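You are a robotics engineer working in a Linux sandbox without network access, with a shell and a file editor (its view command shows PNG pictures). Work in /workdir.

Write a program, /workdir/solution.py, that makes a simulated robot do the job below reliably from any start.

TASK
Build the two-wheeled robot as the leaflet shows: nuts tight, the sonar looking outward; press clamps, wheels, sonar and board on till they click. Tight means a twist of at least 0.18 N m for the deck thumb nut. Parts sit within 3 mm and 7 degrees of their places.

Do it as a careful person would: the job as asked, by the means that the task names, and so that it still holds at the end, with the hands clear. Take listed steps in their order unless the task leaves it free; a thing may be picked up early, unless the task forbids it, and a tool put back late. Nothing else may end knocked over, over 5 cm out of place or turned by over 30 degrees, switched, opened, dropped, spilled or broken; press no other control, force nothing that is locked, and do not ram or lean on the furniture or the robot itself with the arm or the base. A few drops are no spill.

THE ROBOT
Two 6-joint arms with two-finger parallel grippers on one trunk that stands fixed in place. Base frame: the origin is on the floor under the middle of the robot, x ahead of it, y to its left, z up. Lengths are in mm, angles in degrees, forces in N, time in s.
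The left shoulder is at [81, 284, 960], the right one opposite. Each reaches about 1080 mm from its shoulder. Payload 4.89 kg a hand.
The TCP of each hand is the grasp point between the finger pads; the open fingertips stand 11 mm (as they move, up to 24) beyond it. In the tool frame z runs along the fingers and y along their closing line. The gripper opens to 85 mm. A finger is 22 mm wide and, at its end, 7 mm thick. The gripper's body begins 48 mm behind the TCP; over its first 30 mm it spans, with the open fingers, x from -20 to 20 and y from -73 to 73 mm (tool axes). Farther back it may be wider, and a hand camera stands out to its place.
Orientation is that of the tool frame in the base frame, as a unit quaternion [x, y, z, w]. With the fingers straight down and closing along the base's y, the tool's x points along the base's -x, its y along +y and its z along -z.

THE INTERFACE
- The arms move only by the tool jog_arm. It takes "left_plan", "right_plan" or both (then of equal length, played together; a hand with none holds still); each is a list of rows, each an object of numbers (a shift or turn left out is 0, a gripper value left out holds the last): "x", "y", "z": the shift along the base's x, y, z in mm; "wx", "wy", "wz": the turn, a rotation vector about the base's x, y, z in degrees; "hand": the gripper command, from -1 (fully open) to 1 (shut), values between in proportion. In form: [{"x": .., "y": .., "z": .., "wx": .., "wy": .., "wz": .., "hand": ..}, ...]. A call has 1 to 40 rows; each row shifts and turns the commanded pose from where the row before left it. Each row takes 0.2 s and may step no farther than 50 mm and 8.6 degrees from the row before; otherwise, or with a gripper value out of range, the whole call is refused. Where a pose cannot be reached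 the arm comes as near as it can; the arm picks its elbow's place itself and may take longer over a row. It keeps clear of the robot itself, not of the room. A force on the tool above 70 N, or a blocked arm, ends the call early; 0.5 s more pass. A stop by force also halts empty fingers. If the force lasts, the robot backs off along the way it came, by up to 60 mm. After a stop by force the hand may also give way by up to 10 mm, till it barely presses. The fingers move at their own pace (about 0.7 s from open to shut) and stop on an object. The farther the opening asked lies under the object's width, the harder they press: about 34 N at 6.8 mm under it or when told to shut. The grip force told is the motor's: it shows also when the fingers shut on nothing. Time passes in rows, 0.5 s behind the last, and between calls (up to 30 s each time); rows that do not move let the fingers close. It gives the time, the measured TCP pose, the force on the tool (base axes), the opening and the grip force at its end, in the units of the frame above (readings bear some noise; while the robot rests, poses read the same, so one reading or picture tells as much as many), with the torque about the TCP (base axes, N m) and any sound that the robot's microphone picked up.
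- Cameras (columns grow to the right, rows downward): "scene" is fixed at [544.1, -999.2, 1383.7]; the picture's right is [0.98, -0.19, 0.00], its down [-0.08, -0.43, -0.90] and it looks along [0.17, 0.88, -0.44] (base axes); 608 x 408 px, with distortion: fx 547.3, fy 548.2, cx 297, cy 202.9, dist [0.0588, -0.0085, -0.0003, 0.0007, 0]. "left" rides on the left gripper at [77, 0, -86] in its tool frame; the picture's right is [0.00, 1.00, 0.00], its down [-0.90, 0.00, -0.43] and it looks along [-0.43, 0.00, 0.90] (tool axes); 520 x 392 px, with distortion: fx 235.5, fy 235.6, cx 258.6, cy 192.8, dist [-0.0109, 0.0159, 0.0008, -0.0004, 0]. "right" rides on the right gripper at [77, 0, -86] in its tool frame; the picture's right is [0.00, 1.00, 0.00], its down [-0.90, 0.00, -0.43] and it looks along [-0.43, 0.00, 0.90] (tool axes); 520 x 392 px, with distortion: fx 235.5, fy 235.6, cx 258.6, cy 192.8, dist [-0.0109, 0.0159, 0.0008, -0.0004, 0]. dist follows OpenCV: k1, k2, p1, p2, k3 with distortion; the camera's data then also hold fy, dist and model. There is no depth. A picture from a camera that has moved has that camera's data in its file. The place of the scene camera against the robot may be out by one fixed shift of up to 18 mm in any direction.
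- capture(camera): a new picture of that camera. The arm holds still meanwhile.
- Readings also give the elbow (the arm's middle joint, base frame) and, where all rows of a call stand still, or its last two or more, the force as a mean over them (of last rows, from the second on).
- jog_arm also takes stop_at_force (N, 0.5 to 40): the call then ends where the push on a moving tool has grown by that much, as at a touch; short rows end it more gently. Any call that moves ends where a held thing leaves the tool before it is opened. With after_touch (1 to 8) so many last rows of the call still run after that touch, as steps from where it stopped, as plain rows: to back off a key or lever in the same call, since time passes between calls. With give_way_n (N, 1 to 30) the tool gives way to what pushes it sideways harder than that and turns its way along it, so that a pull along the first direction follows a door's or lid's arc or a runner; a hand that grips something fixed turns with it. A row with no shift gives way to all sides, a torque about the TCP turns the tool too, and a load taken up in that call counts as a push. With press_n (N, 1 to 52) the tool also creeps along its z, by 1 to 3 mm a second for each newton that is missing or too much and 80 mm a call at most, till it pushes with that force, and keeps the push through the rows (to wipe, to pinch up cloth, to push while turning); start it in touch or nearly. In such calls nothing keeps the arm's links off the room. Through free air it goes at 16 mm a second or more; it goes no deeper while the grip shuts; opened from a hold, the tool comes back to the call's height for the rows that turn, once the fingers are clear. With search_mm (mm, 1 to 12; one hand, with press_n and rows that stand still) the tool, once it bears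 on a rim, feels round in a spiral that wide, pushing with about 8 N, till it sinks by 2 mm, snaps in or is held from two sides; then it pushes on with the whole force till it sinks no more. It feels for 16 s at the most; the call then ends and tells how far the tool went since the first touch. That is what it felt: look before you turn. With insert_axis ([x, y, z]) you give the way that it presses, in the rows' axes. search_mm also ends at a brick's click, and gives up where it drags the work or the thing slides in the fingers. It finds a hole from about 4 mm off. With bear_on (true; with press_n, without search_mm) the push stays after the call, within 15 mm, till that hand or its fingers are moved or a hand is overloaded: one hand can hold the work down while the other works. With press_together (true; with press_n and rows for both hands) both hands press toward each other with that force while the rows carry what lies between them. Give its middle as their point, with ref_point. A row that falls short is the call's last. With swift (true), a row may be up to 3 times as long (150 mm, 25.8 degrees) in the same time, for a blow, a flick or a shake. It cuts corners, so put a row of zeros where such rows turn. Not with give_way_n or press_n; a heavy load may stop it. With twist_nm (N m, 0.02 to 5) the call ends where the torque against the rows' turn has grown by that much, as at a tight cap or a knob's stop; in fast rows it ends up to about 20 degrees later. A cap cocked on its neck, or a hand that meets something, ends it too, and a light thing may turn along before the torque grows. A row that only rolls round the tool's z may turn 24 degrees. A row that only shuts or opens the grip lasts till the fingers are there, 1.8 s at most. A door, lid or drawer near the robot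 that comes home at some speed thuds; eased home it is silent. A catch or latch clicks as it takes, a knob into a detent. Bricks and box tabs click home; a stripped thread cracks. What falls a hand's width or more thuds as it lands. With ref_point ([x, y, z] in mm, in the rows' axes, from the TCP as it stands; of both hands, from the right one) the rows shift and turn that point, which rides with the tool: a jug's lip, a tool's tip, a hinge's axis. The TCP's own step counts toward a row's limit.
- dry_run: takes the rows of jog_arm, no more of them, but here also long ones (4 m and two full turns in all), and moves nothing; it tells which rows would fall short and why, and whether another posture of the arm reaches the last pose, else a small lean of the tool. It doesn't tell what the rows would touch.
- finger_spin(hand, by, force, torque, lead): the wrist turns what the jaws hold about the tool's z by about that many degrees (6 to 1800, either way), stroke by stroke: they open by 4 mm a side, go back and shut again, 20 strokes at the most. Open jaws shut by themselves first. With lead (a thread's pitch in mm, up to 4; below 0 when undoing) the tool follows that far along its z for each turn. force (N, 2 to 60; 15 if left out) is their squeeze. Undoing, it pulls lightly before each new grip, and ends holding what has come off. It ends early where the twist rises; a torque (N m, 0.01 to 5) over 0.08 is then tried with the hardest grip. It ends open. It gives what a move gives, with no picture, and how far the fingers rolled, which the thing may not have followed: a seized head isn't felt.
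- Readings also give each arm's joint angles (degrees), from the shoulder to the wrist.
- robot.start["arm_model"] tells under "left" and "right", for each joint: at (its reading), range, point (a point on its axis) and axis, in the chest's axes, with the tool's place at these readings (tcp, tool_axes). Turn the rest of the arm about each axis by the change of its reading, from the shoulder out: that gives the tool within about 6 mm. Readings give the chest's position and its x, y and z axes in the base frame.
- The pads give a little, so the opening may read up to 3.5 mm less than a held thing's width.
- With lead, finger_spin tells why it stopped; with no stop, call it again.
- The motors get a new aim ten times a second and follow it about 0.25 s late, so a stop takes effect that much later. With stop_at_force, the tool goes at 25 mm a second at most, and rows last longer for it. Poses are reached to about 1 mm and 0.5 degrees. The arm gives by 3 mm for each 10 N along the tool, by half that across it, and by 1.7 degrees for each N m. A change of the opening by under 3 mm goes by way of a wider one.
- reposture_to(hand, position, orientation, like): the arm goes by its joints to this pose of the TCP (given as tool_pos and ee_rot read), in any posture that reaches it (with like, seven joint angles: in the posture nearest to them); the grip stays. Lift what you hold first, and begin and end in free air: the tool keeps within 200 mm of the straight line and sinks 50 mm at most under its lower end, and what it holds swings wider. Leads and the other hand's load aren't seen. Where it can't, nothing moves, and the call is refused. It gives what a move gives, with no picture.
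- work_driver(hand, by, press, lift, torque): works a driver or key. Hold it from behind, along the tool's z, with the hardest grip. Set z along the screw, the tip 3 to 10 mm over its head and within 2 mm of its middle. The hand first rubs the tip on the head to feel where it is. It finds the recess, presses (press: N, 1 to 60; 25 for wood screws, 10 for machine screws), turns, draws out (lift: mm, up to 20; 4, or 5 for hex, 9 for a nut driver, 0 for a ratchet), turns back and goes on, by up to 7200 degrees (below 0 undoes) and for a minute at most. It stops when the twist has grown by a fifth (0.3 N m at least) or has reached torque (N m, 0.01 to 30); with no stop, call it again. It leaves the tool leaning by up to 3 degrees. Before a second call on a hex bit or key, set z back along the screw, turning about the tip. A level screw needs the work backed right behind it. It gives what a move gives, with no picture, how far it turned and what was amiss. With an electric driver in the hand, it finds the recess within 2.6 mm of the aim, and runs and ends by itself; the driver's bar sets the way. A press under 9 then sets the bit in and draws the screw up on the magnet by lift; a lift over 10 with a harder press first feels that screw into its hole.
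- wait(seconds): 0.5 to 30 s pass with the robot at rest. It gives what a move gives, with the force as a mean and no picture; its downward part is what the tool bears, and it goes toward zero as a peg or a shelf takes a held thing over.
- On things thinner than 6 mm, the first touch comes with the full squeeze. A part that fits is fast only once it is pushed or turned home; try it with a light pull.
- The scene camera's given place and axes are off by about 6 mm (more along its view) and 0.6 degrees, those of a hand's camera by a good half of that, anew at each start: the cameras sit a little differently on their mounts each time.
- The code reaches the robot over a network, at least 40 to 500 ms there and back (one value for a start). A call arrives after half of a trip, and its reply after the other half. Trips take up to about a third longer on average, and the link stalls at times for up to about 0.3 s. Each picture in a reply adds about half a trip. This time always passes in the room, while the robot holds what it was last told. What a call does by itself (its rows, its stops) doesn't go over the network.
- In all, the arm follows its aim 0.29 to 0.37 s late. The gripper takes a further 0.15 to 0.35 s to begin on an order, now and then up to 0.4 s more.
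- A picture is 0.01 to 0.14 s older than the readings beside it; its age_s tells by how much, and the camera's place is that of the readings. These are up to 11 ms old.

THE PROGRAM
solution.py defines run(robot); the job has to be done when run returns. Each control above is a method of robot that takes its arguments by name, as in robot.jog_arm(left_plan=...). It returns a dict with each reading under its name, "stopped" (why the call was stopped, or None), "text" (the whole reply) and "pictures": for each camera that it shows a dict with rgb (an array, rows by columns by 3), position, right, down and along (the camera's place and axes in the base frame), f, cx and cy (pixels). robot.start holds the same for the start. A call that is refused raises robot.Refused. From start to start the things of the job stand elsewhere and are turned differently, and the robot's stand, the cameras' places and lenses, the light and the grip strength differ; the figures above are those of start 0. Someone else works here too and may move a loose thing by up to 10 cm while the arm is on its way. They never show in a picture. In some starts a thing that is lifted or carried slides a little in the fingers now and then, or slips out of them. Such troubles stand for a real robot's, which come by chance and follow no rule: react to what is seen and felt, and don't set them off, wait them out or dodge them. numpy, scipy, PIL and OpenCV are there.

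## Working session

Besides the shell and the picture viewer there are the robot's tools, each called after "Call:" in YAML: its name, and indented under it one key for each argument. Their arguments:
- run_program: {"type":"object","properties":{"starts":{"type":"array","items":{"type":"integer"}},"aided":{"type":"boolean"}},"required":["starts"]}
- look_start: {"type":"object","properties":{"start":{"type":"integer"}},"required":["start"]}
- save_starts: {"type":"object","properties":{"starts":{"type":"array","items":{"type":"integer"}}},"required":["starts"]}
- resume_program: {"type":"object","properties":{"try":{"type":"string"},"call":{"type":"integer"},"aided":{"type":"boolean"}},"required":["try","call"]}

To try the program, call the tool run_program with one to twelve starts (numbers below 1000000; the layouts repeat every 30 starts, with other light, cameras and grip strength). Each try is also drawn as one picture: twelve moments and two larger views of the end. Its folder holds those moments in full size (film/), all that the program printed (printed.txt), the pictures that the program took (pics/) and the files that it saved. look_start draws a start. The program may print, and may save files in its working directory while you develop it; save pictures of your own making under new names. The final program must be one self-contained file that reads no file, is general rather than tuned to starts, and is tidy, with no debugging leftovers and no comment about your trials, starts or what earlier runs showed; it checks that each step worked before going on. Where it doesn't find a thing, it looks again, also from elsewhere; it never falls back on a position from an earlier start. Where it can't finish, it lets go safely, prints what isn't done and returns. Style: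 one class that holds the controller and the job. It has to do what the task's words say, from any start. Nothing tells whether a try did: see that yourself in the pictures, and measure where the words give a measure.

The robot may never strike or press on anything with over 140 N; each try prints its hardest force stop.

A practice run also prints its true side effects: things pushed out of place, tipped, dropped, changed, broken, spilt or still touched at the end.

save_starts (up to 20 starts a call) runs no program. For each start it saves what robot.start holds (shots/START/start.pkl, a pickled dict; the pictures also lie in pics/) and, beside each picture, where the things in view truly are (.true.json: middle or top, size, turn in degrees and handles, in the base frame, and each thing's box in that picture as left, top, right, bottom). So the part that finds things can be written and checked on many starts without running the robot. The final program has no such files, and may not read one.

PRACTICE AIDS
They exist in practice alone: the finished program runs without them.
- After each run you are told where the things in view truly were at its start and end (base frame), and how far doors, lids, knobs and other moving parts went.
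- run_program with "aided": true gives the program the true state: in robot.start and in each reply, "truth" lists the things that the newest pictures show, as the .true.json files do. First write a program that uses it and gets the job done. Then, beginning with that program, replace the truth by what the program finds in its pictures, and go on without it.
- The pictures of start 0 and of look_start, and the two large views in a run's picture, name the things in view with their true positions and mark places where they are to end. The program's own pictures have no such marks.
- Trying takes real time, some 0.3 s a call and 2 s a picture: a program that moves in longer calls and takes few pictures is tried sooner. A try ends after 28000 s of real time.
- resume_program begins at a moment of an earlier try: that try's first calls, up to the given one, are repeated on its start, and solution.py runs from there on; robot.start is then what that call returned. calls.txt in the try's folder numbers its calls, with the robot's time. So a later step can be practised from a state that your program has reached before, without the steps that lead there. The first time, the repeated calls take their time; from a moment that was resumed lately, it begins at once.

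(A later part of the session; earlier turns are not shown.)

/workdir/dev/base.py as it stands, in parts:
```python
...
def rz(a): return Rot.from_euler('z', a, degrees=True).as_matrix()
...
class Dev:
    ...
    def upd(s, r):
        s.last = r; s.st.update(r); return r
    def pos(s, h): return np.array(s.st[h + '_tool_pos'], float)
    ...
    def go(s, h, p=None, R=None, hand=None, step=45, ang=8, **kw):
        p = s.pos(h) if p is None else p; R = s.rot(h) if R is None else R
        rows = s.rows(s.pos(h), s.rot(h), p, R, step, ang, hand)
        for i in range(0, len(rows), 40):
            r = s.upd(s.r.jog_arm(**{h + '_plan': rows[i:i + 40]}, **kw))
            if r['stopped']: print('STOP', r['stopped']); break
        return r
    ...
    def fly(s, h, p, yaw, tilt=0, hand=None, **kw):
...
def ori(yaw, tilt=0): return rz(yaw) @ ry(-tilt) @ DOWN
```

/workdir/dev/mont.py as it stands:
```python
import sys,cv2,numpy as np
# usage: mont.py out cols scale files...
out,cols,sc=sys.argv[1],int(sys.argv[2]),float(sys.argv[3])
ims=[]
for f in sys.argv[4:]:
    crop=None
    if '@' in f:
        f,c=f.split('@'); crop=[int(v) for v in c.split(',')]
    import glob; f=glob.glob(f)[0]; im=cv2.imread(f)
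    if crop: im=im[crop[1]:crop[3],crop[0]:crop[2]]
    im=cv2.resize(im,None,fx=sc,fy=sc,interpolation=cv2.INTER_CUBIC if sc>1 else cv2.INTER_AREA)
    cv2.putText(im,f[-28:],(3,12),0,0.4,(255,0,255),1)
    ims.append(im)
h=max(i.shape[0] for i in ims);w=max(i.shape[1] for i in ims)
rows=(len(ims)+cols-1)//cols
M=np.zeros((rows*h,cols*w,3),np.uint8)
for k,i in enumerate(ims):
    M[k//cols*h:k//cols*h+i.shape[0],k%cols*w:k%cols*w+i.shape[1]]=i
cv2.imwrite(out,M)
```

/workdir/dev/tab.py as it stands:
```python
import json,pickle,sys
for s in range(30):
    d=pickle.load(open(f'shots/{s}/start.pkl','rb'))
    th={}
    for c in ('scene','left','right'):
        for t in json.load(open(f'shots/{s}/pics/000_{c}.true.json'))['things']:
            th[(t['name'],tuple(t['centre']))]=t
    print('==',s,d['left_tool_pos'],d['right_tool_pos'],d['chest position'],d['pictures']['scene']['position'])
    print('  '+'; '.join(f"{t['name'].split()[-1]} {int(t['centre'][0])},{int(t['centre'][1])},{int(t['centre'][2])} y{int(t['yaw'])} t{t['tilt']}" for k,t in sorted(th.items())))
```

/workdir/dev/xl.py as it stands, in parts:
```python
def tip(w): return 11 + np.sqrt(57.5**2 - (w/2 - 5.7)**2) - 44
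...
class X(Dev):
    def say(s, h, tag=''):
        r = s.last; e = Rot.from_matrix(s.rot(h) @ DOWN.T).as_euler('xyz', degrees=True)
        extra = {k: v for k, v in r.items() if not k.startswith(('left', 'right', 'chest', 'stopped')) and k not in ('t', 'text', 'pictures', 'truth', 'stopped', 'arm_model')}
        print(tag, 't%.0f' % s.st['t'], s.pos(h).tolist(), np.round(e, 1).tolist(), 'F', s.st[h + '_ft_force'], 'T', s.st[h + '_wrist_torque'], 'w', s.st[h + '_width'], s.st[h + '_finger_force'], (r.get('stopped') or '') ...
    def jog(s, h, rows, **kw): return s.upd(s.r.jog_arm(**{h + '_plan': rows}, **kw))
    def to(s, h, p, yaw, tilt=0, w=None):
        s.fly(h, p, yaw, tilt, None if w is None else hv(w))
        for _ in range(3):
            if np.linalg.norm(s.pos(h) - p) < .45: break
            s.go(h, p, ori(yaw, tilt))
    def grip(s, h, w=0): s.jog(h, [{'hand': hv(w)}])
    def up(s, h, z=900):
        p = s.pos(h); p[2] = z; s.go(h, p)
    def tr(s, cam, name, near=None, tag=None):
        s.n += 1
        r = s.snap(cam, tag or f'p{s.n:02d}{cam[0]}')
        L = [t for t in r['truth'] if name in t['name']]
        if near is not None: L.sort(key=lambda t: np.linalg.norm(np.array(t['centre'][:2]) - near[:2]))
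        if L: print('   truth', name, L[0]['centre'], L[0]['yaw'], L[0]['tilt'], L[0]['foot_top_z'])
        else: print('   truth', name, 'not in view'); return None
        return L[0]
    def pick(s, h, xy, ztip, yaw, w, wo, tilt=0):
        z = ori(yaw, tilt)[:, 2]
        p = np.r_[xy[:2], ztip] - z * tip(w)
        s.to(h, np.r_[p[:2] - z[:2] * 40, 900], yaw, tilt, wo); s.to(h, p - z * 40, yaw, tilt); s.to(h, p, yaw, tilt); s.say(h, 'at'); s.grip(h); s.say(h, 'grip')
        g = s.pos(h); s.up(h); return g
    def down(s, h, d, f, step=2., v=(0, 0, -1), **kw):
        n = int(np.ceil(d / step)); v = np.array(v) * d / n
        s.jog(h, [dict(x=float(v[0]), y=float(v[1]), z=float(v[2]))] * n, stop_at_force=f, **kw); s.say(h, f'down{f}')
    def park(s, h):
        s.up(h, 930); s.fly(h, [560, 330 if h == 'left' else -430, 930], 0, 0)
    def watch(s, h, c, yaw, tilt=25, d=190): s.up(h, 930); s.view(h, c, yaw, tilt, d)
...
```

```bash
cd /workdir; cat > dev/x3.py <<'E'
def run(robot):
    d = X(robot); C = np.array([664., -83.5, 740]); h = 'right'
    d.go(h, d.pos(h) + [0, -.7, 0]); d.down(h, 18, 4)
    d.grip(h, 30); d.up(h, 850); d.tr(h, 'chassis')
    for sgn, near, o in ((1, [547, -73], [.5, 1]), (-1, [810, -142], [.5, -.5])):
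        d.fly(h, [near[0], near[1], 900], 0, 0)
        t = d.tr(h, 'clamp', np.array(near)); m = np.array(t['centre']); yaw = t['yaw'] % 180
        yaw = yaw - 180 if yaw > 120 else yaw
        g = d.pick(h, m, 762, yaw, 28, 42); d.tr(h, 'clamp', d.pos(h))
        p = np.r_[C[:2] + [0, sgn * 26] + o, g[2] + 12]
        d.to(h, np.r_[p[:2], 880], 90); d.to(h, p + [0, 0, 26], 90); d.tr(h, 'clamp', d.pos(h))
        d.down(h, 22, 3); 
        for i in range(7):
            d.jog(h, [{'z': -1}, {}, {}]); d.say(h, 'step')
            if 'heard' in d.last: break
        d.tr(h, 'clamp', d.pos(h))
        d.grip(h, 36); d.up(h, 850); d.tr(h, 'clamp', d.pos(h)); t = d.tr(h, 'chassis')
    C[:2] = t['centre'][:2]
    d.fly(h, [625, -375, 900], 90, 0); t = d.tr(h, 'wheel', d.pos(h)); m = np.array(t['centre'])
    g = d.pick(h, m, 762, 90, 52, 70); d.tr(h, 'wheel', d.pos(h))
    p = np.r_[C[:2] + [0, -58], g[2] - 4]
    d.to(h, np.r_[p[:2] + [0, -14], 880], 90); d.to(h, p + [0, -14, .5], 90); d.tr(h, 'wheel', d.pos(h)); 
    d.watch('left', C + [0, -60, 26], 0, 40, 200); d.tr('left', 'chassis')
E
cat dev/base.py dev/xl.py dev/x3.py > solution.py
```

```text
(no output)
```

Call:
resume_program:
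  try: "010_start1026"
  call: 81
  aided: true

```text
start 1026: the program ran to its end; ended at 210 s after 104 calls; force stops 0; side effects: bot wheel is still touched; picture: runs/013_start1026/film.png
truly, at the start (base frame, mm): robot chassis middle [664.0, -83.0, 770.0], turned 90.0 degrees; drive motor middle [625.0, 98.0, 754.0], turned -93.0 degrees; deck pillar middle [697.0, 186.0, 760.0], turned -112.0 degrees; drive motor middle [625.0, -258.0, 754.0], turned -88.0 degrees; deck pillar middle [541.0, -432.0, 756.0], turned 82.0 degrees; battery pack middle [675.0, 117.0, 754.0], turned 85.0 degrees; top deck middle [720.0, 293.0, 753.0], turned 6.0 degrees; motor clamp middle [810.0, -142.0, 754.0], turned -105.0 degrees; motor clamp middle [547.0, -73.0, 754.0], turned -4.0 degrees; drive wheel middle [625.0, 215.0, 770.0], turned 71.0 degrees; drive wheel middle [625.0, -375.0, 770.0], turned 69.0 degrees; deck thumb nut middle [529.0, 64.0, 747.0], turned -144.0 degrees; deck thumb nut middle [632.0, -480.0, 747.0], turned -172.0 degrees; control board middle [814.0, -321.0, 753.0], turned 12.0 degrees; sonar head middle [568.0, -242.0, 755.0], turned -120.0 degrees; first robot tray middle [690.0, 145.0, 747.0], turned -90.0 degrees
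truly, at the end (base frame, mm): robot chassis middle [664.0, -84.0, 770.0], turned 90.0 degrees; drive motor middle [665.0, -52.0, 766.0], turned 170.0 degrees; deck pillar middle [697.0, 186.0, 760.0], turned -112.0 degrees; drive motor middle [664.0, -117.0, 766.0], turned -87.0 degrees; deck pillar middle [541.0, -432.0, 756.0], turned 82.0 degrees; battery pack middle [629.0, -85.0, 762.0], turned 89.0 degrees; motor clamp middle [664.0, -110.0, 767.0], turned -90.0 degrees; motor clamp middle [664.0, -58.0, 767.0], turned 90.0 degrees; drive wheel middle [665.0, -157.0, 767.0], turned 109.0 degrees; deck thumb nut middle [529.0, 64.0, 747.0], turned -144.0 degrees; deck thumb nut middle [632.0, -480.0, 747.0], turned -172.0 degrees; control board middle [814.0, -321.0, 753.0], turned 12.0 degrees; sonar head middle [568.0, -242.0, 755.0], turned -120.0 degrees; second robot tray middle [690.0, -305.0, 747.0], turned -90.0 degrees; robot leaflet middle [960.0, -166.0, 873.0], turned -93.0 degrees; first robot tray middle [690.0, 145.0, 747.0], turned -90.0 degrees
8 [664.7, -55.9, 801.3] [-0.2, -0.1, 89.9] F [-0.5, -0.2, 0.5] T [0.01, 0.05, -0.02] w 28.5 45.0  
step t129 [664.8, -56.9, 800.8] [-0.2, -0.1, 89.9] F [-1.6, 0.2, -0.5] T [-0.04, 0.03, 0.0] w 28.5 44.5  
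step t131 [664.6, -56.6, 799.8] [-0.2, -0.1, 89.9] F [0.3, -0.7, -0.2] T [-0.05, 0.02, 0.03] w 28.5 44.6  
step t132 [664.5, -56.6, 799.4] [-0.2, -0.1, 89.9] F [0.1, -1.2, 1.1] T [0.01, 0.01, 0.01] w 28.5 45.2  
step t134 [664.5, -56.6, 799.3] [-0.4, -0.1, 89.9] F [-0.1, -0.3, 3.0] T [0.03, 0.02, -0.01] w 28.5 45.3  
step t135 [664.4, -56.5, 798.4] [0.0, -0.2, 89.8] F [0.5, 0.2, 3.5] T [0.01, 0.23, 0.01] w 28.5 44.7  {'heard': 'snap'}
   truth clamp [664.0, -57.0, 767.0] 90.0 0 [752.0, 781.0]
   truth clamp [664.0, -57.0, 767.0] 90.0 0 [752.0, 781.0]
   truth chassis [664.0, -83.0, 770.0] 89.0 0 [740.0, 800.0]
   truth clamp [810.0, -142.0, 754.0] -105.0 0 [740.0, 769.0]
at t153 [810.0, -142.1, 785.9] [0.1, 0.2, 75.0] F [0.4, 0.2, -0.3] T [0.01, 0.02, -0.02] w 42.1 0.1  
grip t155 [810.0, -142.0, 785.8] [0.1, 0.2, 75.0] F [-0.4, -0.4, 0.4] T [0.0, 0.05, 0.04] w 28.8 45.0  
   truth clamp [812.0, -144.0, 871.0] -105.0 0 [857.0, 886.0]
   truth clamp [665.0, -110.0, 792.0] -90.0 0 [778.0, 807.0]
down3 t167 [665.6, -110.2, 802.7] [-0.1, 0.2, 90.2] F [-0.7, 0.4, 0.2] T [-0.02, 0.02, 0.02] w 28.8 44.9  
step t169 [665.7, -110.3, 801.4] [-0.1, 0.2, 90.2] F [-0.1, 0.3, 0.3] T [0.01, 0.0, -0.02] w 28.8 44.5  
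step t170 [665.0, -109.5, 800.4] [0.0, 0.2, 90.2] F [0.1, -0.1, 0.1] T [-0.02, 0.01, 0.0] w 28.8 44.6  
step t172 [665.0, -109.9, 799.1] [-0.0, 0.2, 89.6] F [0.2, 0.1, 0.1] T [0.01, -0.07, -0.03] w 28.8 44.5  
step t173 [664.5, -110.4, 798.9] [-0.1, 0.1, 89.6] F [1.5, 0.1, 1.3] T [0.04, -0.01, 0.01] w 28.8 44.8  
step t174 [664.4, -110.3, 797.8] [0.1, 0.2, 89.6] F [-0.9, 0.1, 3.8] T [0.04, 0.01, -0.08] w 28.8 45.1  {'heard': 'snap'}
   truth clamp [664.0, -110.0, 767.0] -90.0 0 [752.0, 781.0]
   truth clamp [664.0, -110.0, 767.0] -90.0 0 [752.0, 781.0]
   truth chassis [664.0, -84.0, 770.0] 90.0 0 [740.0, 800.0]
   truth wheel [625.0, -375.0, 770.0] 70.0 90 [744.0, 796.0]
at t192 [625.0, -375.8, 783.2] [-0.1, 0.2, 89.7] F [-0.1, 0.7, -0.2] T [0.0, 0.0, 0.0] w 70.5 0.1  
grip t195 [625.0, -375.8, 783.3] [-0.2, 0.2, 89.7] F [-0.4, -0.2, -1.0] T [-0.02, -0.02, -0.01] w 51.4 44.0  
   truth wheel [626.0, -376.0, 887.0] 37.0 90 [861.0, 913.0]
   truth wheel [664.0, -156.0, 767.0] 27.0 90 [741.0, 793.0]
   truth chassis [664.0, -84.0, 770.0] 90.0 0 [740.0, 800.0]
```

```bash
cd /workdir; tail -2 runs/013_start1026/calls.txt; cat > dev/x4.py <<'E'
def run(robot):
    d = X(robot); C = np.array([664., -84, 740]); h = 'right'
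    r = d.upd(robot.wait(seconds=.5))
    d.to(h, d.pos(h) + [0, 2, -.5], 90)
    for i in range(9):
        d.jog(h, [{'y': 2}, {}, {}]); d.say(h, 'step'); d.tr('left', 'chassis')
        if 'heard' in d.last: break
    d.tr(h, 'wheel', d.pos(h))
E
cat dev/base.py dev/xl.py dev/x4.py > solution.py
```

```text
184 209.8 s jog_arm
185 209.8 s capture
```

Call:
resume_program:
  try: "013_start1026"
  call: 185
  aided: true

```text
start 1026: the program ran to its end; ended at 226 s after 24 calls; force stops 1, the hardest at 97 N; side effects: bot wheel is still touched; picture: runs/014_start1026/film.png
truly, at the start (base frame, mm): robot chassis middle [664.0, -83.0, 770.0], turned 90.0 degrees; drive motor middle [625.0, 98.0, 754.0], turned -93.0 degrees; deck pillar middle [697.0, 186.0, 760.0], turned -112.0 degrees; drive motor middle [625.0, -258.0, 754.0], turned -88.0 degrees; deck pillar middle [541.0, -432.0, 756.0], turned 82.0 degrees; battery pack middle [675.0, 117.0, 754.0], turned 85.0 degrees; top deck middle [720.0, 293.0, 753.0], turned 6.0 degrees; motor clamp middle [810.0, -142.0, 754.0], turned -105.0 degrees; motor clamp middle [547.0, -73.0, 754.0], turned -4.0 degrees; drive wheel middle [625.0, 215.0, 770.0], turned 71.0 degrees; drive wheel middle [625.0, -375.0, 770.0], turned 69.0 degrees; deck thumb nut middle [529.0, 64.0, 747.0], turned -144.0 degrees; deck thumb nut middle [632.0, -480.0, 747.0], turned -172.0 degrees; control board middle [814.0, -321.0, 753.0], turned 12.0 degrees; sonar head middle [568.0, -242.0, 755.0], turned -120.0 degrees; first robot tray middle [690.0, 145.0, 747.0], turned -90.0 degrees
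truly, at the end (base frame, mm): robot chassis middle [637.0, -80.0, 770.0], turned 82.0 degrees; drive motor middle [641.0, -48.0, 766.0], turned -102.0 degrees; deck pillar middle [697.0, 186.0, 760.0], turned -112.0 degrees; drive motor middle [632.0, -112.0, 766.0], turned -81.0 degrees; deck pillar middle [541.0, -432.0, 756.0], turned 82.0 degrees; battery pack middle [602.0, -76.0, 762.0], turned 82.0 degrees; top deck middle [720.0, 293.0, 753.0], turned 6.0 degrees; motor clamp middle [812.0, -142.0, 754.0], turned -105.0 degrees; motor clamp middle [641.0, -55.0, 768.0], turned 82.0 degrees; drive wheel middle [625.0, 215.0, 770.0], turned 70.0 degrees; drive wheel middle [671.0, -158.0, 766.0], turned 5.0 degrees; deck thumb nut middle [529.0, 64.0, 747.0], turned -144.0 degrees; deck thumb nut middle [632.0, -480.0, 747.0], turned -172.0 degrees; control board middle [822.0, -321.0, 753.0], turned 14.0 degrees; sonar head middle [580.0, -243.0, 753.0], turned -133.0 degrees; second robot tray middle [700.0, -306.0, 747.0], turned -90.0 degrees
step t214 [670.4, -154.9, 761.0] [-0.4, -0.2, 90.1] F [-2.1, -3.5, 19.2] T [0.2, 0.69, 0.25] w 51.5 44.5  {'stops so far': '1, the hardest at 97 N'}
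   truth chassis [637.0, -80.0, 770.0] 82.0 0 [740.0, 800.0]
step t215 [670.4, -154.9, 761.0] [-0.4, -0.2, 90.1] F [-2.1, -4.6, 19.3] T [0.16, 0.69, 0.27] w 51.5 44.3  {'stops so far': '1, the hardest at 97 N'}
   truth chassis [637.0, -80.0, 770.0] 82.0 0 [740.0, 800.0]
step t217 [670.4, -154.9, 761.0] [-0.4, -0.2, 90.1] F [-2.5, -3.9, 20.2] T [0.16, 0.68, 0.27] w 51.5 44.2  {'stops so far': '1, the hardest at 97 N'}
   truth chassis [637.0, -80.0, 770.0] 82.0 0 [740.0, 800.0]
step t218 [670.4, -154.9, 761.0] [-0.4, -0.2, 90.1] F [-2.8, -4.1, 19.4] T [0.21, 0.7, 0.27] w 51.5 44.6  {'stops so far': '1, the hardest at 97 N'}
   truth chassis [637.0, -80.0, 770.0] 82.0 0 [740.0, 800.0]
step t220 [670.4, -154.9, 761.0] [-0.4, -0.2, 90.1] F [-2.7, -3.9, 19.4] T [0.18, 0.71, 0.24] w 51.5 44.7  {'stops so far': '1, the hardest at 97 N'}
   truth chassis [637.0, -80.0, 770.0] 82.0 0 [740.0, 800.0]
step t221 [670.4, -154.9, 761.0] [-0.4, -0.2, 90.1] F [-1.5, -3.9, 19.2] T [0.17, 0.7, 0.25] w 51.5 44.4  {'stops so far': '1, the hardest at 97 N'}
   truth chassis [637.0, -80.0, 770.0] 82.0 0 [740.0, 800.0]
step t223 [670.4, -154.9, 761.0] [-0.4, -0.2, 90.1] F [-2.0, -4.3, 20.1] T [0.15, 0.7, 0.28] w 51.5 45.0  {'stops so far': '1, the hardest at 97 N'}
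   truth chassis [637.0, -80.0, 770.0] 82.0 0 [740.0, 800.0]
step t224 [670.4, -154.9, 761.0] [-0.4, -0.2, 90.1] F [-2.0, -4.8, 18.8] T [0.15, 0.71, 0.24] w 51.5 44.6  {'stops so far': '1, the hardest at 97 N'}
   truth chassis [637.0, -80.0, 770.0] 82.0 0 [740.0, 800.0]
step t226 [670.4, -154.9, 761.0] [-0.4, -0.2, 90.1] F [-2.7, -4.1, 19.3] T [0.2, 0.68, 0.27] w 51.5 45.2  {'stops so far': '1, the hardest at 97 N'}
   truth chassis [637.0, -80.0, 770.0] 82.0 0 [740.0, 800.0]
   truth wheel [671.0, -158.0, 766.0] 5.0 90 [738.0, 794.0]
```

```bash
cd /workdir; python dev/mont.py /tmp/a.png 3 1 runs/014_start1026/p{01,05,09,10}?.png runs/013_start1026/p{14,15}?.png
```

```text
(no output)
```

View /tmp/a.png

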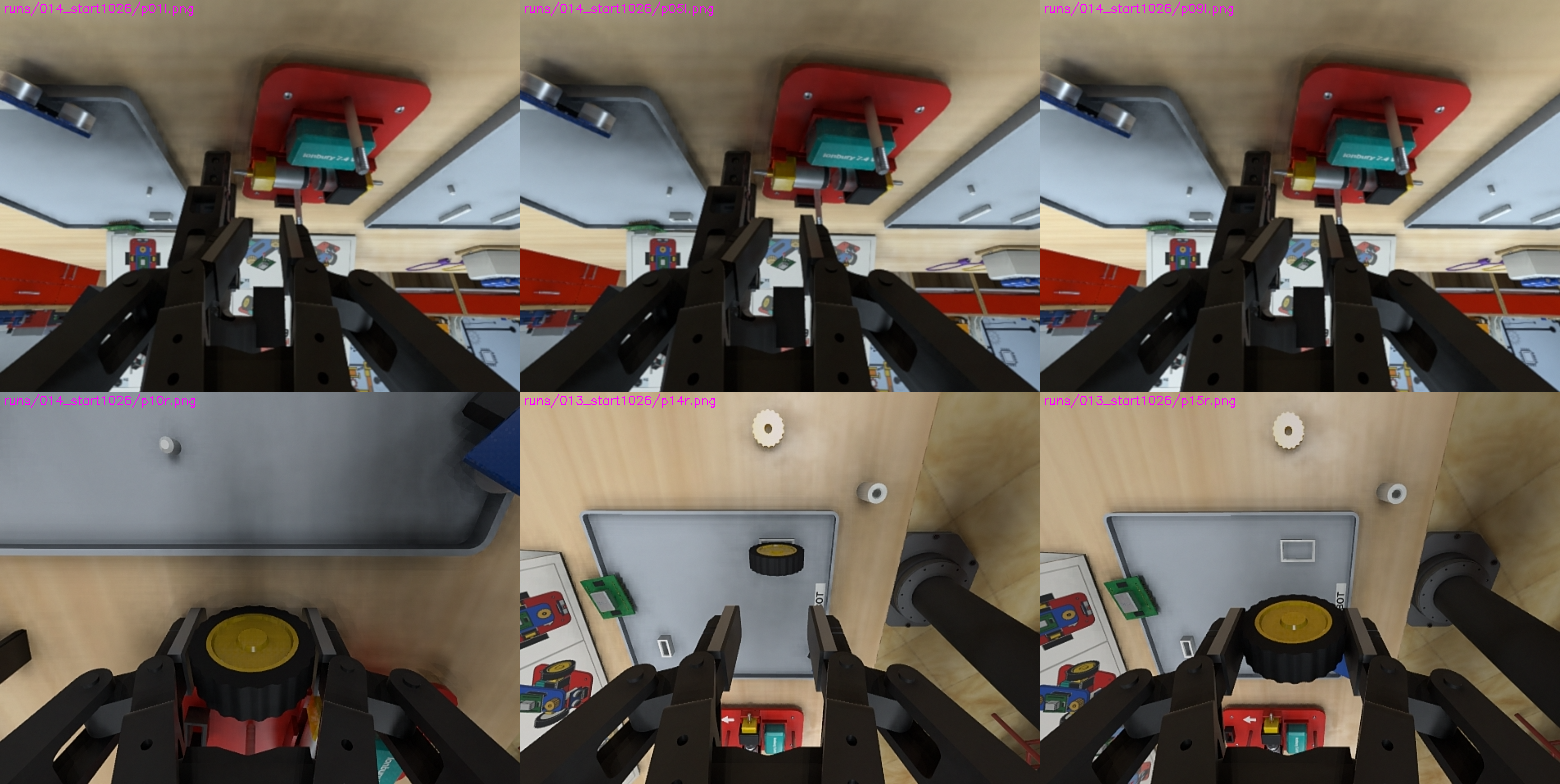

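```bash
cd /workdir; cat >> dev/xl.py <<'E'
def insert(d, h, p, yaw, rim, tilt=0, f=3, pat=((0,0),(0,1),(0,-1),(1,0),(-1,0),(1,1),(-1,-1),(1,-1),(-1,1))):
    p = np.array(p, float)
    d.to(h, np.r_[p[:2], max(880, d.pos(h)[2])], yaw, tilt); d.to(h, p + [0, 0, rim + 12], yaw, tilt)
    for o in pat:
        d.to(h, p + [o[0], o[1], rim + 2], yaw, tilt); d.down(h, rim + 5, f)
        if d.pos(h)[2] < p[2] + min(2.5, rim - 1): return True
        d.go(h, d.pos(h) + [0, 0, 3])
    print('INSERT FAILED')
def snap_in(d, h, v=(0, 0, -1), n=8):
    for i in range(n):
        if 'heard' in d.last: return True
        d.jog(h, [dict(zip('xyz', map(float, v))), {}, {}]); d.say(h, 'step')
E
cat > dev/x5.py <<'E'
def run(robot):
    d = X(robot); C = np.array([664., -83, 740]); d.park('right')
    for h, sgn, near in (('left', 1, [625, 98]), ('right', -1, [625, -258])):
        d.fly(h, [near[0], near[1], 900], 0, 0)
        t = d.tr(h, 'motor', np.array(near)); m = np.array(t['centre']); yaw = t['yaw'] + 90
        g = d.pick(h, m + rz(yaw) @ [0, sgn, 0] * 3, m[2] - 1, yaw - sgn * 90, 20, 36)
        insert(d, h, C + [0, sgn * 35, 26 + g[2] - m[2]], -sgn * 90, 8)
        d.grip(h, 30); d.up(h, 850); C[:2] = d.tr(h, 'chassis')['centre'][:2]
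        if h == 'left': d.park(h)
    for sgn, near in ((1, [547, -73]), (-1, [810, -142])):
        d.fly(h, [near[0], near[1], 900], 0, 0)
        t = d.tr(h, 'clamp', np.array(near)); m = np.array(t['centre']); yaw = t['yaw'] % 180
        yaw = yaw - 180 if yaw > 120 else yaw
        g = d.pick(h, m, 762, yaw, 28, 42)
        insert(d, h, np.r_[C[:2] + [0, sgn * 26], g[2] + 12], 90, 24); snap_in(d, h)
        d.grip(h, 36); d.up(h, 850); C[:2] = d.tr(h, 'chassis')['centre'][:2]
    d.fly(h, [625, -375, 900], 90, 0); t = d.tr(h, 'wheel', d.pos(h)); m = np.array(t['centre'])
    g = d.pick(h, m, 762, 90, 52, 70); d.tr(h, 'wheel', d.pos(h))
    p = np.r_[C[:2] + [0, -58], g[2] - 4]
    d.to(h, np.r_[p[:2] + [0, -14], 880], 90); d.to(h, p + [0, -14, .5], 90); d.tr(h, 'wheel', d.pos(h))
    d.to(h, p + [0, -12, 0], 90)
    for i in range(9):
        d.jog(h, [{'y': 2}, {}, {}]); d.say(h, 'step'); d.tr(h, 'chassis')
        if 'heard' in d.last: break
    d.tr(h, 'wheel', d.pos(h))
E
cat dev/base.py dev/xl.py dev/x5.py > solution.py
```

```text
(no output)
```

Call:
run_program:
  starts: [1026]
  aided: true

```text
start 1026: the program ran to its end; ended at 203 s after 175 calls; force stops 0; side effects: bot wheel is still touched; picture: runs/015_start1026/film.png
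truly, at the start (base frame, mm): robot chassis middle [664.0, -83.0, 770.0], turned 90.0 degrees; drive motor middle [625.0, 98.0, 754.0], turned -93.0 degrees; deck pillar middle [697.0, 186.0, 760.0], turned -112.0 degrees; drive motor middle [625.0, -258.0, 754.0], turned -88.0 degrees; deck pillar middle [541.0, -432.0, 756.0], turned 82.0 degrees; battery pack middle [675.0, 117.0, 754.0], turned 85.0 degrees; top deck middle [720.0, 293.0, 753.0], turned 6.0 degrees; motor clamp middle [810.0, -142.0, 754.0], turned -105.0 degrees; motor clamp middle [547.0, -73.0, 754.0], turned -4.0 degrees; drive wheel middle [625.0, 215.0, 770.0], turned 71.0 degrees; drive wheel middle [625.0, -375.0, 770.0], turned 69.0 degrees; deck thumb nut middle [529.0, 64.0, 747.0], turned -144.0 degrees; deck thumb nut middle [632.0, -480.0, 747.0], turned -172.0 degrees; control board middle [814.0, -321.0, 753.0], turned 12.0 degrees; sonar head middle [568.0, -242.0, 755.0], turned -120.0 degrees; first robot tray middle [690.0, 145.0, 747.0], turned -90.0 degrees
truly, at the end (base frame, mm): robot chassis middle [664.0, -76.0, 770.0], turned 90.0 degrees; drive motor middle [665.0, -44.0, 766.0], turned 70.0 degrees; deck pillar middle [697.0, 186.0, 760.0], turned -112.0 degrees; drive motor middle [664.0, -108.0, 766.0], turned -48.0 degrees; deck pillar middle [541.0, -432.0, 756.0], turned 82.0 degrees; battery pack middle [675.0, 117.0, 754.0], turned 85.0 degrees; top deck middle [720.0, 293.0, 753.0], turned 6.0 degrees; motor clamp middle [767.0, -171.0, 754.0], turned -105.0 degrees; motor clamp middle [665.0, -50.0, 767.0], turned 90.0 degrees; drive wheel middle [625.0, 215.0, 770.0], turned 70.0 degrees; drive wheel middle [664.0, -135.0, 767.0], turned 162.0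 degrees; deck thumb nut middle [529.0, 64.0, 747.0], turned -144.0 degrees; deck thumb nut middle [632.0, -480.0, 747.0], turned -172.0 degrees; control board middle [814.0, -321.0, 753.0], turned 12.0 degrees; sonar head middle [568.0, -242.0, 755.0], turned -120.0 degrees; second robot tray middle [690.0, -305.0, 747.0], turned -90.0 degrees
2.2, 0.2, 7.1] T [-0.11, 0.02, -0.02] w 0.0 34.3  
step t155 [664.8, -109.8, 800.1] [0.0, 0.0, 89.9] F [-3.1, -1.2, 11.3] T [-0.1, 0.02, -0.03] w 0.0 35.1  
step t156 [664.7, -109.9, 800.1] [-0.1, -0.1, 90.0] F [-1.1, 0.8, 11.3] T [-0.06, 0.03, -0.04] w 0.0 34.9  
step t158 [664.7, -109.8, 800.1] [-0.2, 0.0, 90.0] F [0.2, -1.2, 12.3] T [-0.13, -0.01, 0.0] w 0.0 34.7  
step t159 [664.7, -109.8, 800.1] [-0.2, 0.0, 90.0] F [0.1, -2.3, 14.6] T [-0.17, 0.02, 0.01] w 0.0 35.0  
   truth chassis [664.0, -84.0, 770.0] 90.0 0 [740.0, 800.0]
   truth wheel [625.0, -375.0, 770.0] 70.0 90 [744.0, 796.0]
at t175 [625.1, -375.1, 783.0] [-0.3, 0.0, 90.0] F [-0.1, 0.8, -1.1] T [-0.02, 0.01, 0.03] w 69.7 0.1  
grip t178 [625.1, -375.2, 783.1] [-0.2, 0.1, 90.0] F [0.2, -0.6, 0.4] T [0.04, 0.01, -0.03] w 51.5 44.7  
   truth wheel [628.0, -375.0, 886.0] -151.0 90 [861.0, 912.0]
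   truth wheel [663.0, -157.0, 767.0] 163.0 90 [741.0, 793.0]
step t191 [664.3, -151.8, 779.0] [0.2, 0.0, 89.7] F [0.4, 0.3, -1.0] T [0.02, -0.02, -0.01] w 51.5 43.8  
   truth chassis [664.0, -84.0, 770.0] 90.0 0 [740.0, 800.0]
step t192 [664.1, -149.8, 779.8] [0.2, 0.0, 89.7] F [0.0, -0.9, -0.6] T [0.01, -0.01, 0.01] w 51.5 44.3  
   truth chassis [664.0, -84.0, 770.0] 90.0 0 [740.0, 800.0]
step t194 [663.7, -147.6, 779.8] [0.2, 0.0, 89.7] F [-0.4, -0.7, -1.7] T [0.0, 0.05, -0.04] w 51.5 44.9  
   truth chassis [664.0, -84.0, 770.0] 90.0 0 [740.0, 800.0]
step t196 [664.3, -145.3, 779.0] [0.2, 0.0, 89.7] F [0.2, 0.8, -0.5] T [0.02, -0.02, -0.01] w 51.5 43.9  
   truth chassis [664.0, -84.0, 770.0] 90.0 0 [740.0, 800.0]
step t197 [663.8, -143.0, 779.0] [0.1, 0.1, 89.7] F [0.0, -0.3, -0.3] T [0.01, 0.03, 0.0] w 51.5 44.0  
   truth chassis [664.0, -84.0, 770.0] 90.0 0 [740.0, 800.0]
step t198 [663.7, -141.4, 779.1] [0.1, 0.1, 89.7] F [-0.5, -1.1, -0.2] T [-0.02, 0.0, 0.01] w 51.5 44.2  
   truth chassis [664.0, -82.0, 770.0] 90.0 0 [740.0, 800.0]
step t200 [663.2, -139.2, 779.8] [0.2, 0.0, 89.7] F [-0.9, 0.2, -0.1] T [-0.01, -0.01, 0.01] w 51.5 44.3  
   truth chassis [664.0, -80.0, 770.0] 90.0 0 [740.0, 800.0]
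step t202 [664.0, -137.7, 779.7] [0.1, 0.1, 89.7] F [-0.2, -1.9, -1.2] T [0.02, -0.01, 0.0] w 51.5 44.5  
   truth chassis [664.0, -78.0, 770.0] 90.0 0 [740.0, 800.0]
step t203 [663.7, -135.4, 779.9] [0.2, 0.0, 89.7] F [-0.5, -0.2, -0.2] T [0.02, -0.01, -0.02] w 51.5 44.7  
   truth chassis [664.0, -76.0, 770.0] 90.0 0 [740.0, 800.0]
   truth wheel [664.0, -135.0, 767.0] 162.0 90 [741.0, 792.0]
```

```bash
cd /workdir; tail -1 runs/015_start1026/calls.txt; cat > dev/x6.py <<'E'
def run(robot):
    d = X(robot); d.upd(robot.wait(seconds=.5)); C = np.array([664., -76, 740]); h = 'left'
    C[:2] = d.tr('right', 'chassis')['centre'][:2]
    yaw, tilt = -90, 28
    z = ori(yaw, tilt)[:, 2]; print(z)
    p = C + [0, 29, 31] - z * tip(28)
    d.to(h, p - z * 120, yaw, tilt, 44); d.to(h, p - z * 30, yaw, tilt); d.to(h, p, yaw, tilt); d.say(h); d.grip(h); d.say(h); d.tr(h, 'chassis'); d.tr('scene', 'chassis')
    h = 'right'
    for i in range(12):
        d.jog(h, [{'y': 1}, {}, {}]); d.say(h, 'step')
        if 'heard' in d.last: break
    d.tr(h, 'wheel', d.pos(h)); d.tr(h, 'chassis')
    d.grip(h, 66); d.up(h); d.grip('left', 44); d.go('left', d.pos('left') - z * 80); d.tr(h, 'wheel', d.pos(h)); d.tr('left', 'chassis')
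E
cat dev/base.py dev/xl.py dev/x6.py > solution.py
```

```text
175 203.4 s capture
```

Call:
resume_program:
  try: "015_start1026"
  call: 175
  aided: true

```text
start 1026: the program ran to its end; ended at 227 s after 26 calls; force stops 1, the hardest at 80 N; side effects: none; picture: runs/016_start1026/film.png
truly, at the start (base frame, mm): robot chassis middle [664.0, -83.0, 770.0], turned 90.0 degrees; drive motor middle [625.0, 98.0, 754.0], turned -93.0 degrees; deck pillar middle [697.0, 186.0, 760.0], turned -112.0 degrees; drive motor middle [625.0, -258.0, 754.0], turned -88.0 degrees; deck pillar middle [541.0, -432.0, 756.0], turned 82.0 degrees; battery pack middle [675.0, 117.0, 754.0], turned 85.0 degrees; top deck middle [720.0, 293.0, 753.0], turned 6.0 degrees; motor clamp middle [810.0, -142.0, 754.0], turned -105.0 degrees; motor clamp middle [547.0, -73.0, 754.0], turned -4.0 degrees; drive wheel middle [625.0, 215.0, 770.0], turned 71.0 degrees; drive wheel middle [625.0, -375.0, 770.0], turned 69.0 degrees; deck thumb nut middle [529.0, 64.0, 747.0], turned -144.0 degrees; deck thumb nut middle [632.0, -480.0, 747.0], turned -172.0 degrees; control board middle [814.0, -321.0, 753.0], turned 12.0 degrees; sonar head middle [568.0, -242.0, 755.0], turned -120.0 degrees; first robot tray middle [690.0, 145.0, 747.0], turned -90.0 degrees
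truly, at the end (base frame, mm): robot chassis middle [670.0, -76.0, 770.0], turned 90.0 degrees; drive motor middle [670.0, -44.0, 766.0], turned -91.0 degrees; deck pillar middle [697.0, 186.0, 760.0], turned -112.0 degrees; drive motor middle [669.0, -108.0, 766.0], turned 89.0 degrees; deck pillar middle [541.0, -432.0, 756.0], turned 82.0 degrees; battery pack middle [675.0, 117.0, 754.0], turned 85.0 degrees; top deck middle [720.0, 293.0, 753.0], turned 6.0 degrees; motor clamp middle [669.0, -99.0, 772.0], turned -90.0 degrees; motor clamp middle [548.0, -69.0, 754.0], turned -4.0 degrees; drive wheel middle [625.0, 215.0, 770.0], turned 70.0 degrees; drive wheel middle [669.0, -134.0, 766.0], turned 180.0 degrees; deck thumb nut middle [529.0, 64.0, 747.0], turned -144.0 degrees; deck thumb nut middle [632.0, -480.0, 747.0], turned -172.0 degrees; control board middle [814.0, -321.0, 753.0], turned 12.0 degrees; sonar head middle [568.0, -242.0, 755.0], turned -120.0 degrees; first robot tray middle [690.0, 145.0, 747.0], turned -90.0 degrees
   truth chassis [670.0, -76.0, 770.0] 90.0 0 [740.0, 800.0]
[ 1.04243628e-16 -4.69471563e-01 -8.82947593e-01]
 t216 [670.3, -35.4, 791.9] [0.1, -28.0, -90.4] F [0.0, -0.3, 0.2] T [0.0, -0.02, -0.02] w 44.0 0.0  {'stops so far': '1, the hardest at 80 N'}
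 t218 [670.2, -35.4, 791.9] [0.1, -28.0, -90.4] F [-0.3, 0.5, 1.3] T [0.01, -0.02, 0.0] w 20.0 44.3  {'stops so far': '1, the hardest at 80 N'}
   truth chassis [670.0, -76.0, 770.0] 90.0 0 [740.0, 800.0]
   truth chassis [670.0, -76.0, 770.0] 90.0 0 [740.0, 800.0]
step t219 [669.0, -132.5, 791.3] [-0.7, -0.7, 89.8] F [-0.5, -1.6, 0.4] T [-0.02, -0.03, 0.03] w 50.3 44.6  {'stops so far': '1, the hardest at 80 N'}
step t221 [669.1, -131.3, 791.8] [-0.6, -0.6, 89.8] F [-0.1, -2.3, -2.5] T [-0.09, 0.0, 0.02] w 50.3 44.5  {'heard': 'snap', 'stops so far': '1, the hardest at 80 N'}
   truth wheel [669.0, -133.0, 767.0] -179.0 90 [737.0, 798.0]
   truth chassis [670.0, -75.0, 770.0] 90.0 0 [740.0, 800.0]
   truth wheel [669.0, -134.0, 766.0] 180.0 90 [735.0, 797.0]
   truth chassis [670.0, -76.0, 770.0] 90.0 0 [740.0, 800.0]
```

```bash
cd /workdir; python dev/tab.py | sed -n 3,4p; python - <<E
import pickle,numpy as np
from scipy.spatial.transform import Rotation as R
cal,O=pickle.load(open('dev/meas.pkl','rb'))
for k,(T,p) in O.items(): print(k,T[:3,3].round(1),R.from_matrix(T[:3,:3]).as_euler('xyz',degrees=True).round(1))
E
python dev/mont.py /tmp/a.png 4 1 runs/009_start1021/sr[0-3].png runs/009_start1021/sl[0-3].png
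```

```text
== 1 [557.0, 64.3, 1090.6] [672.8, -381.2, 1015.7] [-0.2, -0.0, 959.9] [ 406.2 -902.7 1163.7]
  pack 528,171,750 y88 t0; board 923,-387,749 y-6 t0; pillar 588,-461,756 y126 t0; pillar 774,314,756 y65 t0; nut 594,175,751 y90 t0; nut 739,-437,747 y-155 t0; motor 625,-258,754 y-87 t90; motor 625,98,754 y-96 t90; wheel 625,-375,770 y69 t90; wheel 625,215,770 y72 t90; clamp 684,205,758 y-134 t0; clamp 700,-375,758 y130 t0; chassis 729,-119,770 y-90 t0; tray 690,-305,747 y-90 t0; head 534,-318,747 y-90 t90; deck 563,-44,746 y48 t0
chassis [ 729.4 -118.3  740. ] [  -0.     0.  -179.6]
deck [562.9 -43.  740. ] [ -0.    0.  137.6]
sonar [ 528.5 -317.4  740. ] [-0.  -0.  -0.2]
motor [ 625.3 -257.2  744. ] [  0.    0.  -90.3]
wheel [ 625.3 -374.5  744. ] [-0.  -0.  89.9]
clamp [ 700.3 -374.4  744. ] [ -0.   -0.  130.3]
board [ 923.9 -386.4  740. ] [ 0.  -0.  -6.5]
nut [ 739.4 -436.7  740. ] [-0.  0.  0.]
pillar [ 588.3 -460.2  740. ] [-0.  0. -0.]
```

View /tmp/a.png

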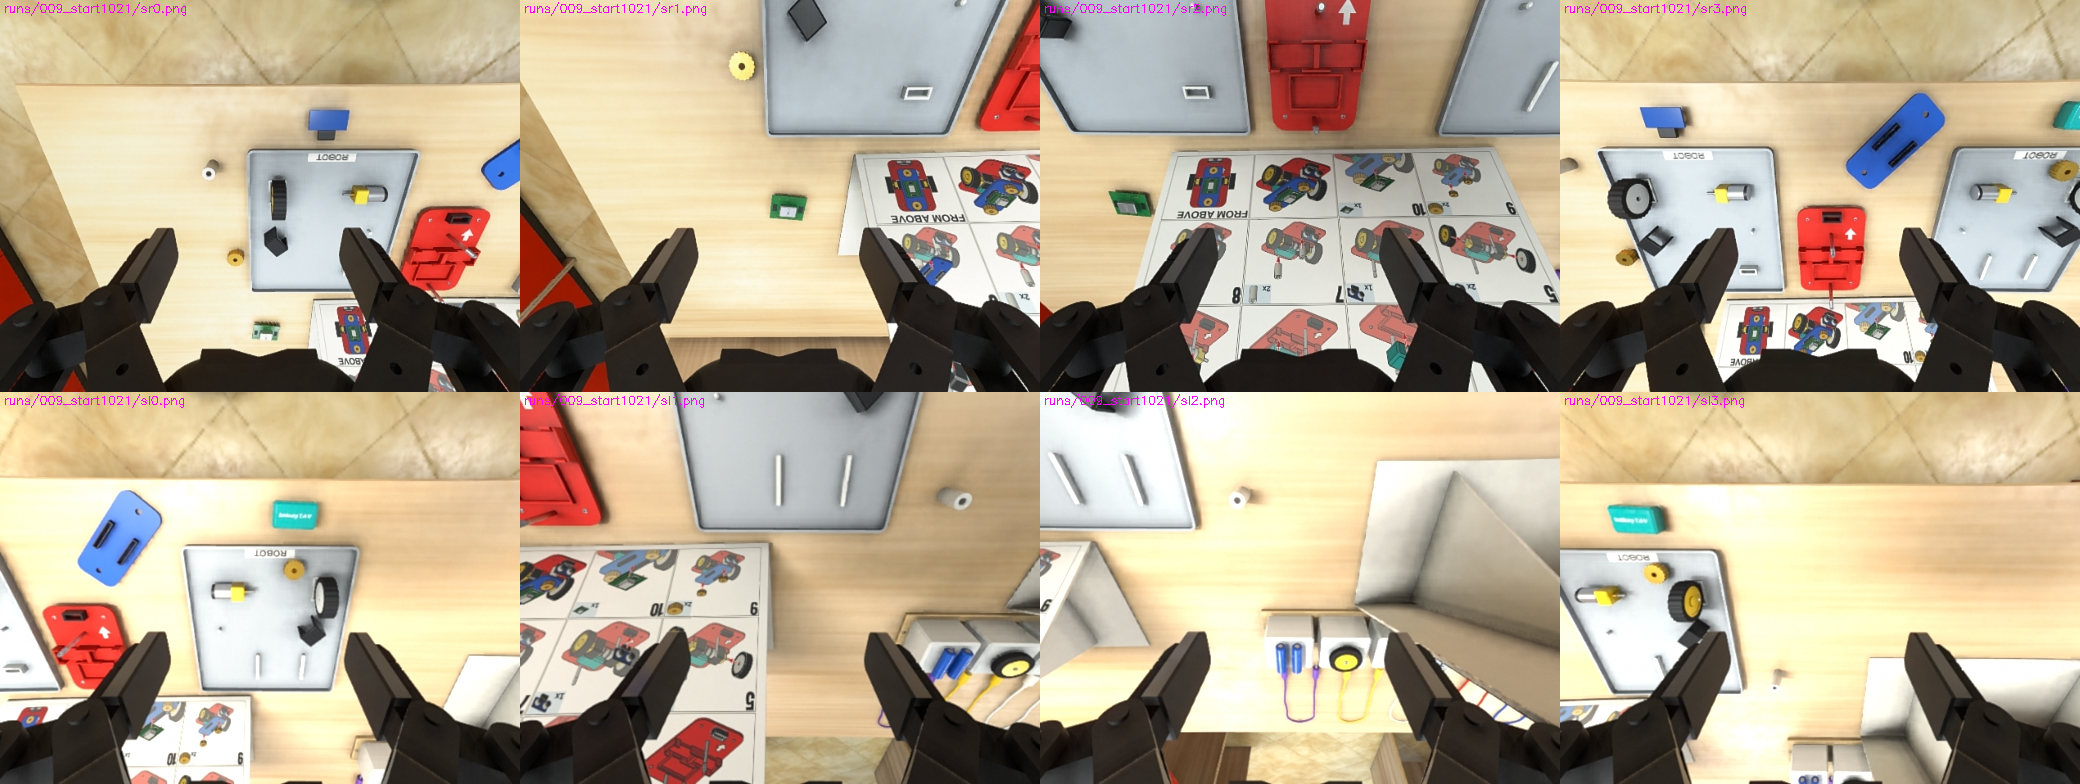

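```bash
cd /workdir; cat > dev/x7.py <<'E'
def run(robot):
    d = X(robot); C = np.array([729.2, -118.5, 740]); h = 'right'; d.park('left')
    def seat(X, Y=0, Z=0): return C + [-X, -Y, Z]
    def again(): 
        t = d.tr(h, 'chassis')
        if np.linalg.norm(C[:2] - t['centre'][:2]) > 1.2: C[:2] = t['centre'][:2]
    def find(name, near):
        d.fly(h, [near[0], near[1], 900], 0, 0); d.fly(h, [near[0], near[1], 830], 0, 0); t = d.tr(h, name, d.pos(h)); return np.array(t['centre']), t['yaw']
    m, _ = find('sonar', [530, -318]); m = m + [-6, 0, 5.7]
    z = ori(0, 40)[:, 2]
    d.pick(h, m + z * 4.5, m[2] + z[2] * 4.5, 0, 46, 62, 40); d.tr(h, 'sonar')
    d.fly(h, [640, -200, 920], 0, -50); d.tr(h, 'sonar'); z = ori(0, -50)[:, 2]
    insert(d, h, seat(68 - 1.5, 0, 35.5) + z * (4.5 - tip(46)), 0, 10, -50); d.tr(h, 'sonar'); snap_in(d, h); d.tr(h, 'sonar')
    d.grip(h, 60); d.go(h, d.pos(h) + [10, 0, 60]); d.up(h); d.fly(h, [700, -118, 900], 0, 0); d.tr(h, 'sonar'); again()
    for h, near, Xs in (('right', [588, -461], -64), ('left', [774, 314], 36)):
        m, _ = find('pillar', near); g = d.pick(h, m, m[2] + 2, 0, 16, 36); d.tr(h, 'pillar', d.pos(h))
        insert(d, h, seat(Xs, 0, 28 + g[2] - m[2]), 0, 48); d.tr(h, 'pillar', d.pos(h)); d.grip(h, 30); d.up(h); again(); d.park(h)
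    h = 'right'
    m, yaw = find('top deck', [563, -44]); g = d.pick(h, m, 746, yaw - 90, 38.5, 54); d.tr(h, 'top deck')
    insert(d, h, seat(-14, 0, 50 + g[2] - m[2]), 0, 16); d.tr(h, 'top deck'); d.grip(h, 52); d.up(h); again()
    for h, near, Xs in (('right', [739, -437], -64), ('left', [594, 175], 36)):
        m, _ = find('nut', near); g = d.pick(h, m, m[2] - 3, 0, 25.6, 40); d.tr(h, 'nut', d.pos(h))
        p = seat(Xs, 0, 67 + g[2] - m[2]); d.to(h, np.r_[p[:2], 900], 0); d.to(h, p + [0, 0, 3], 0); d.down(h, 16, 3); d.tr(h, 'nut', d.pos(h))
        for i in range(3):
            d.upd(robot.finger_spin(hand=h, by=720, lead=1, torque=0.25)); d.say(h, 'spin'); d.tr(h, 'nut', d.pos(h)); d.tr(h, 'chassis')
        d.up(h); again(); d.park(h)
    h = 'right'
    m, yaw = find('board', [900, -387]); g = d.pick(h, m, 751, yaw + 90, 18, 32); d.tr(h, 'board')
    insert(d, h, seat(-14, 0, 49 + 9.5 + g[2] - m[2]), 0, 7); d.tr(h, 'board'); snap_in(d, h); d.tr(h, 'board'); d.grip(h, 30); d.up(h); again(); d.park(h)
E
cat dev/base.py dev/xl.py dev/x7.py > solution.py
```

```text
(no output)
```

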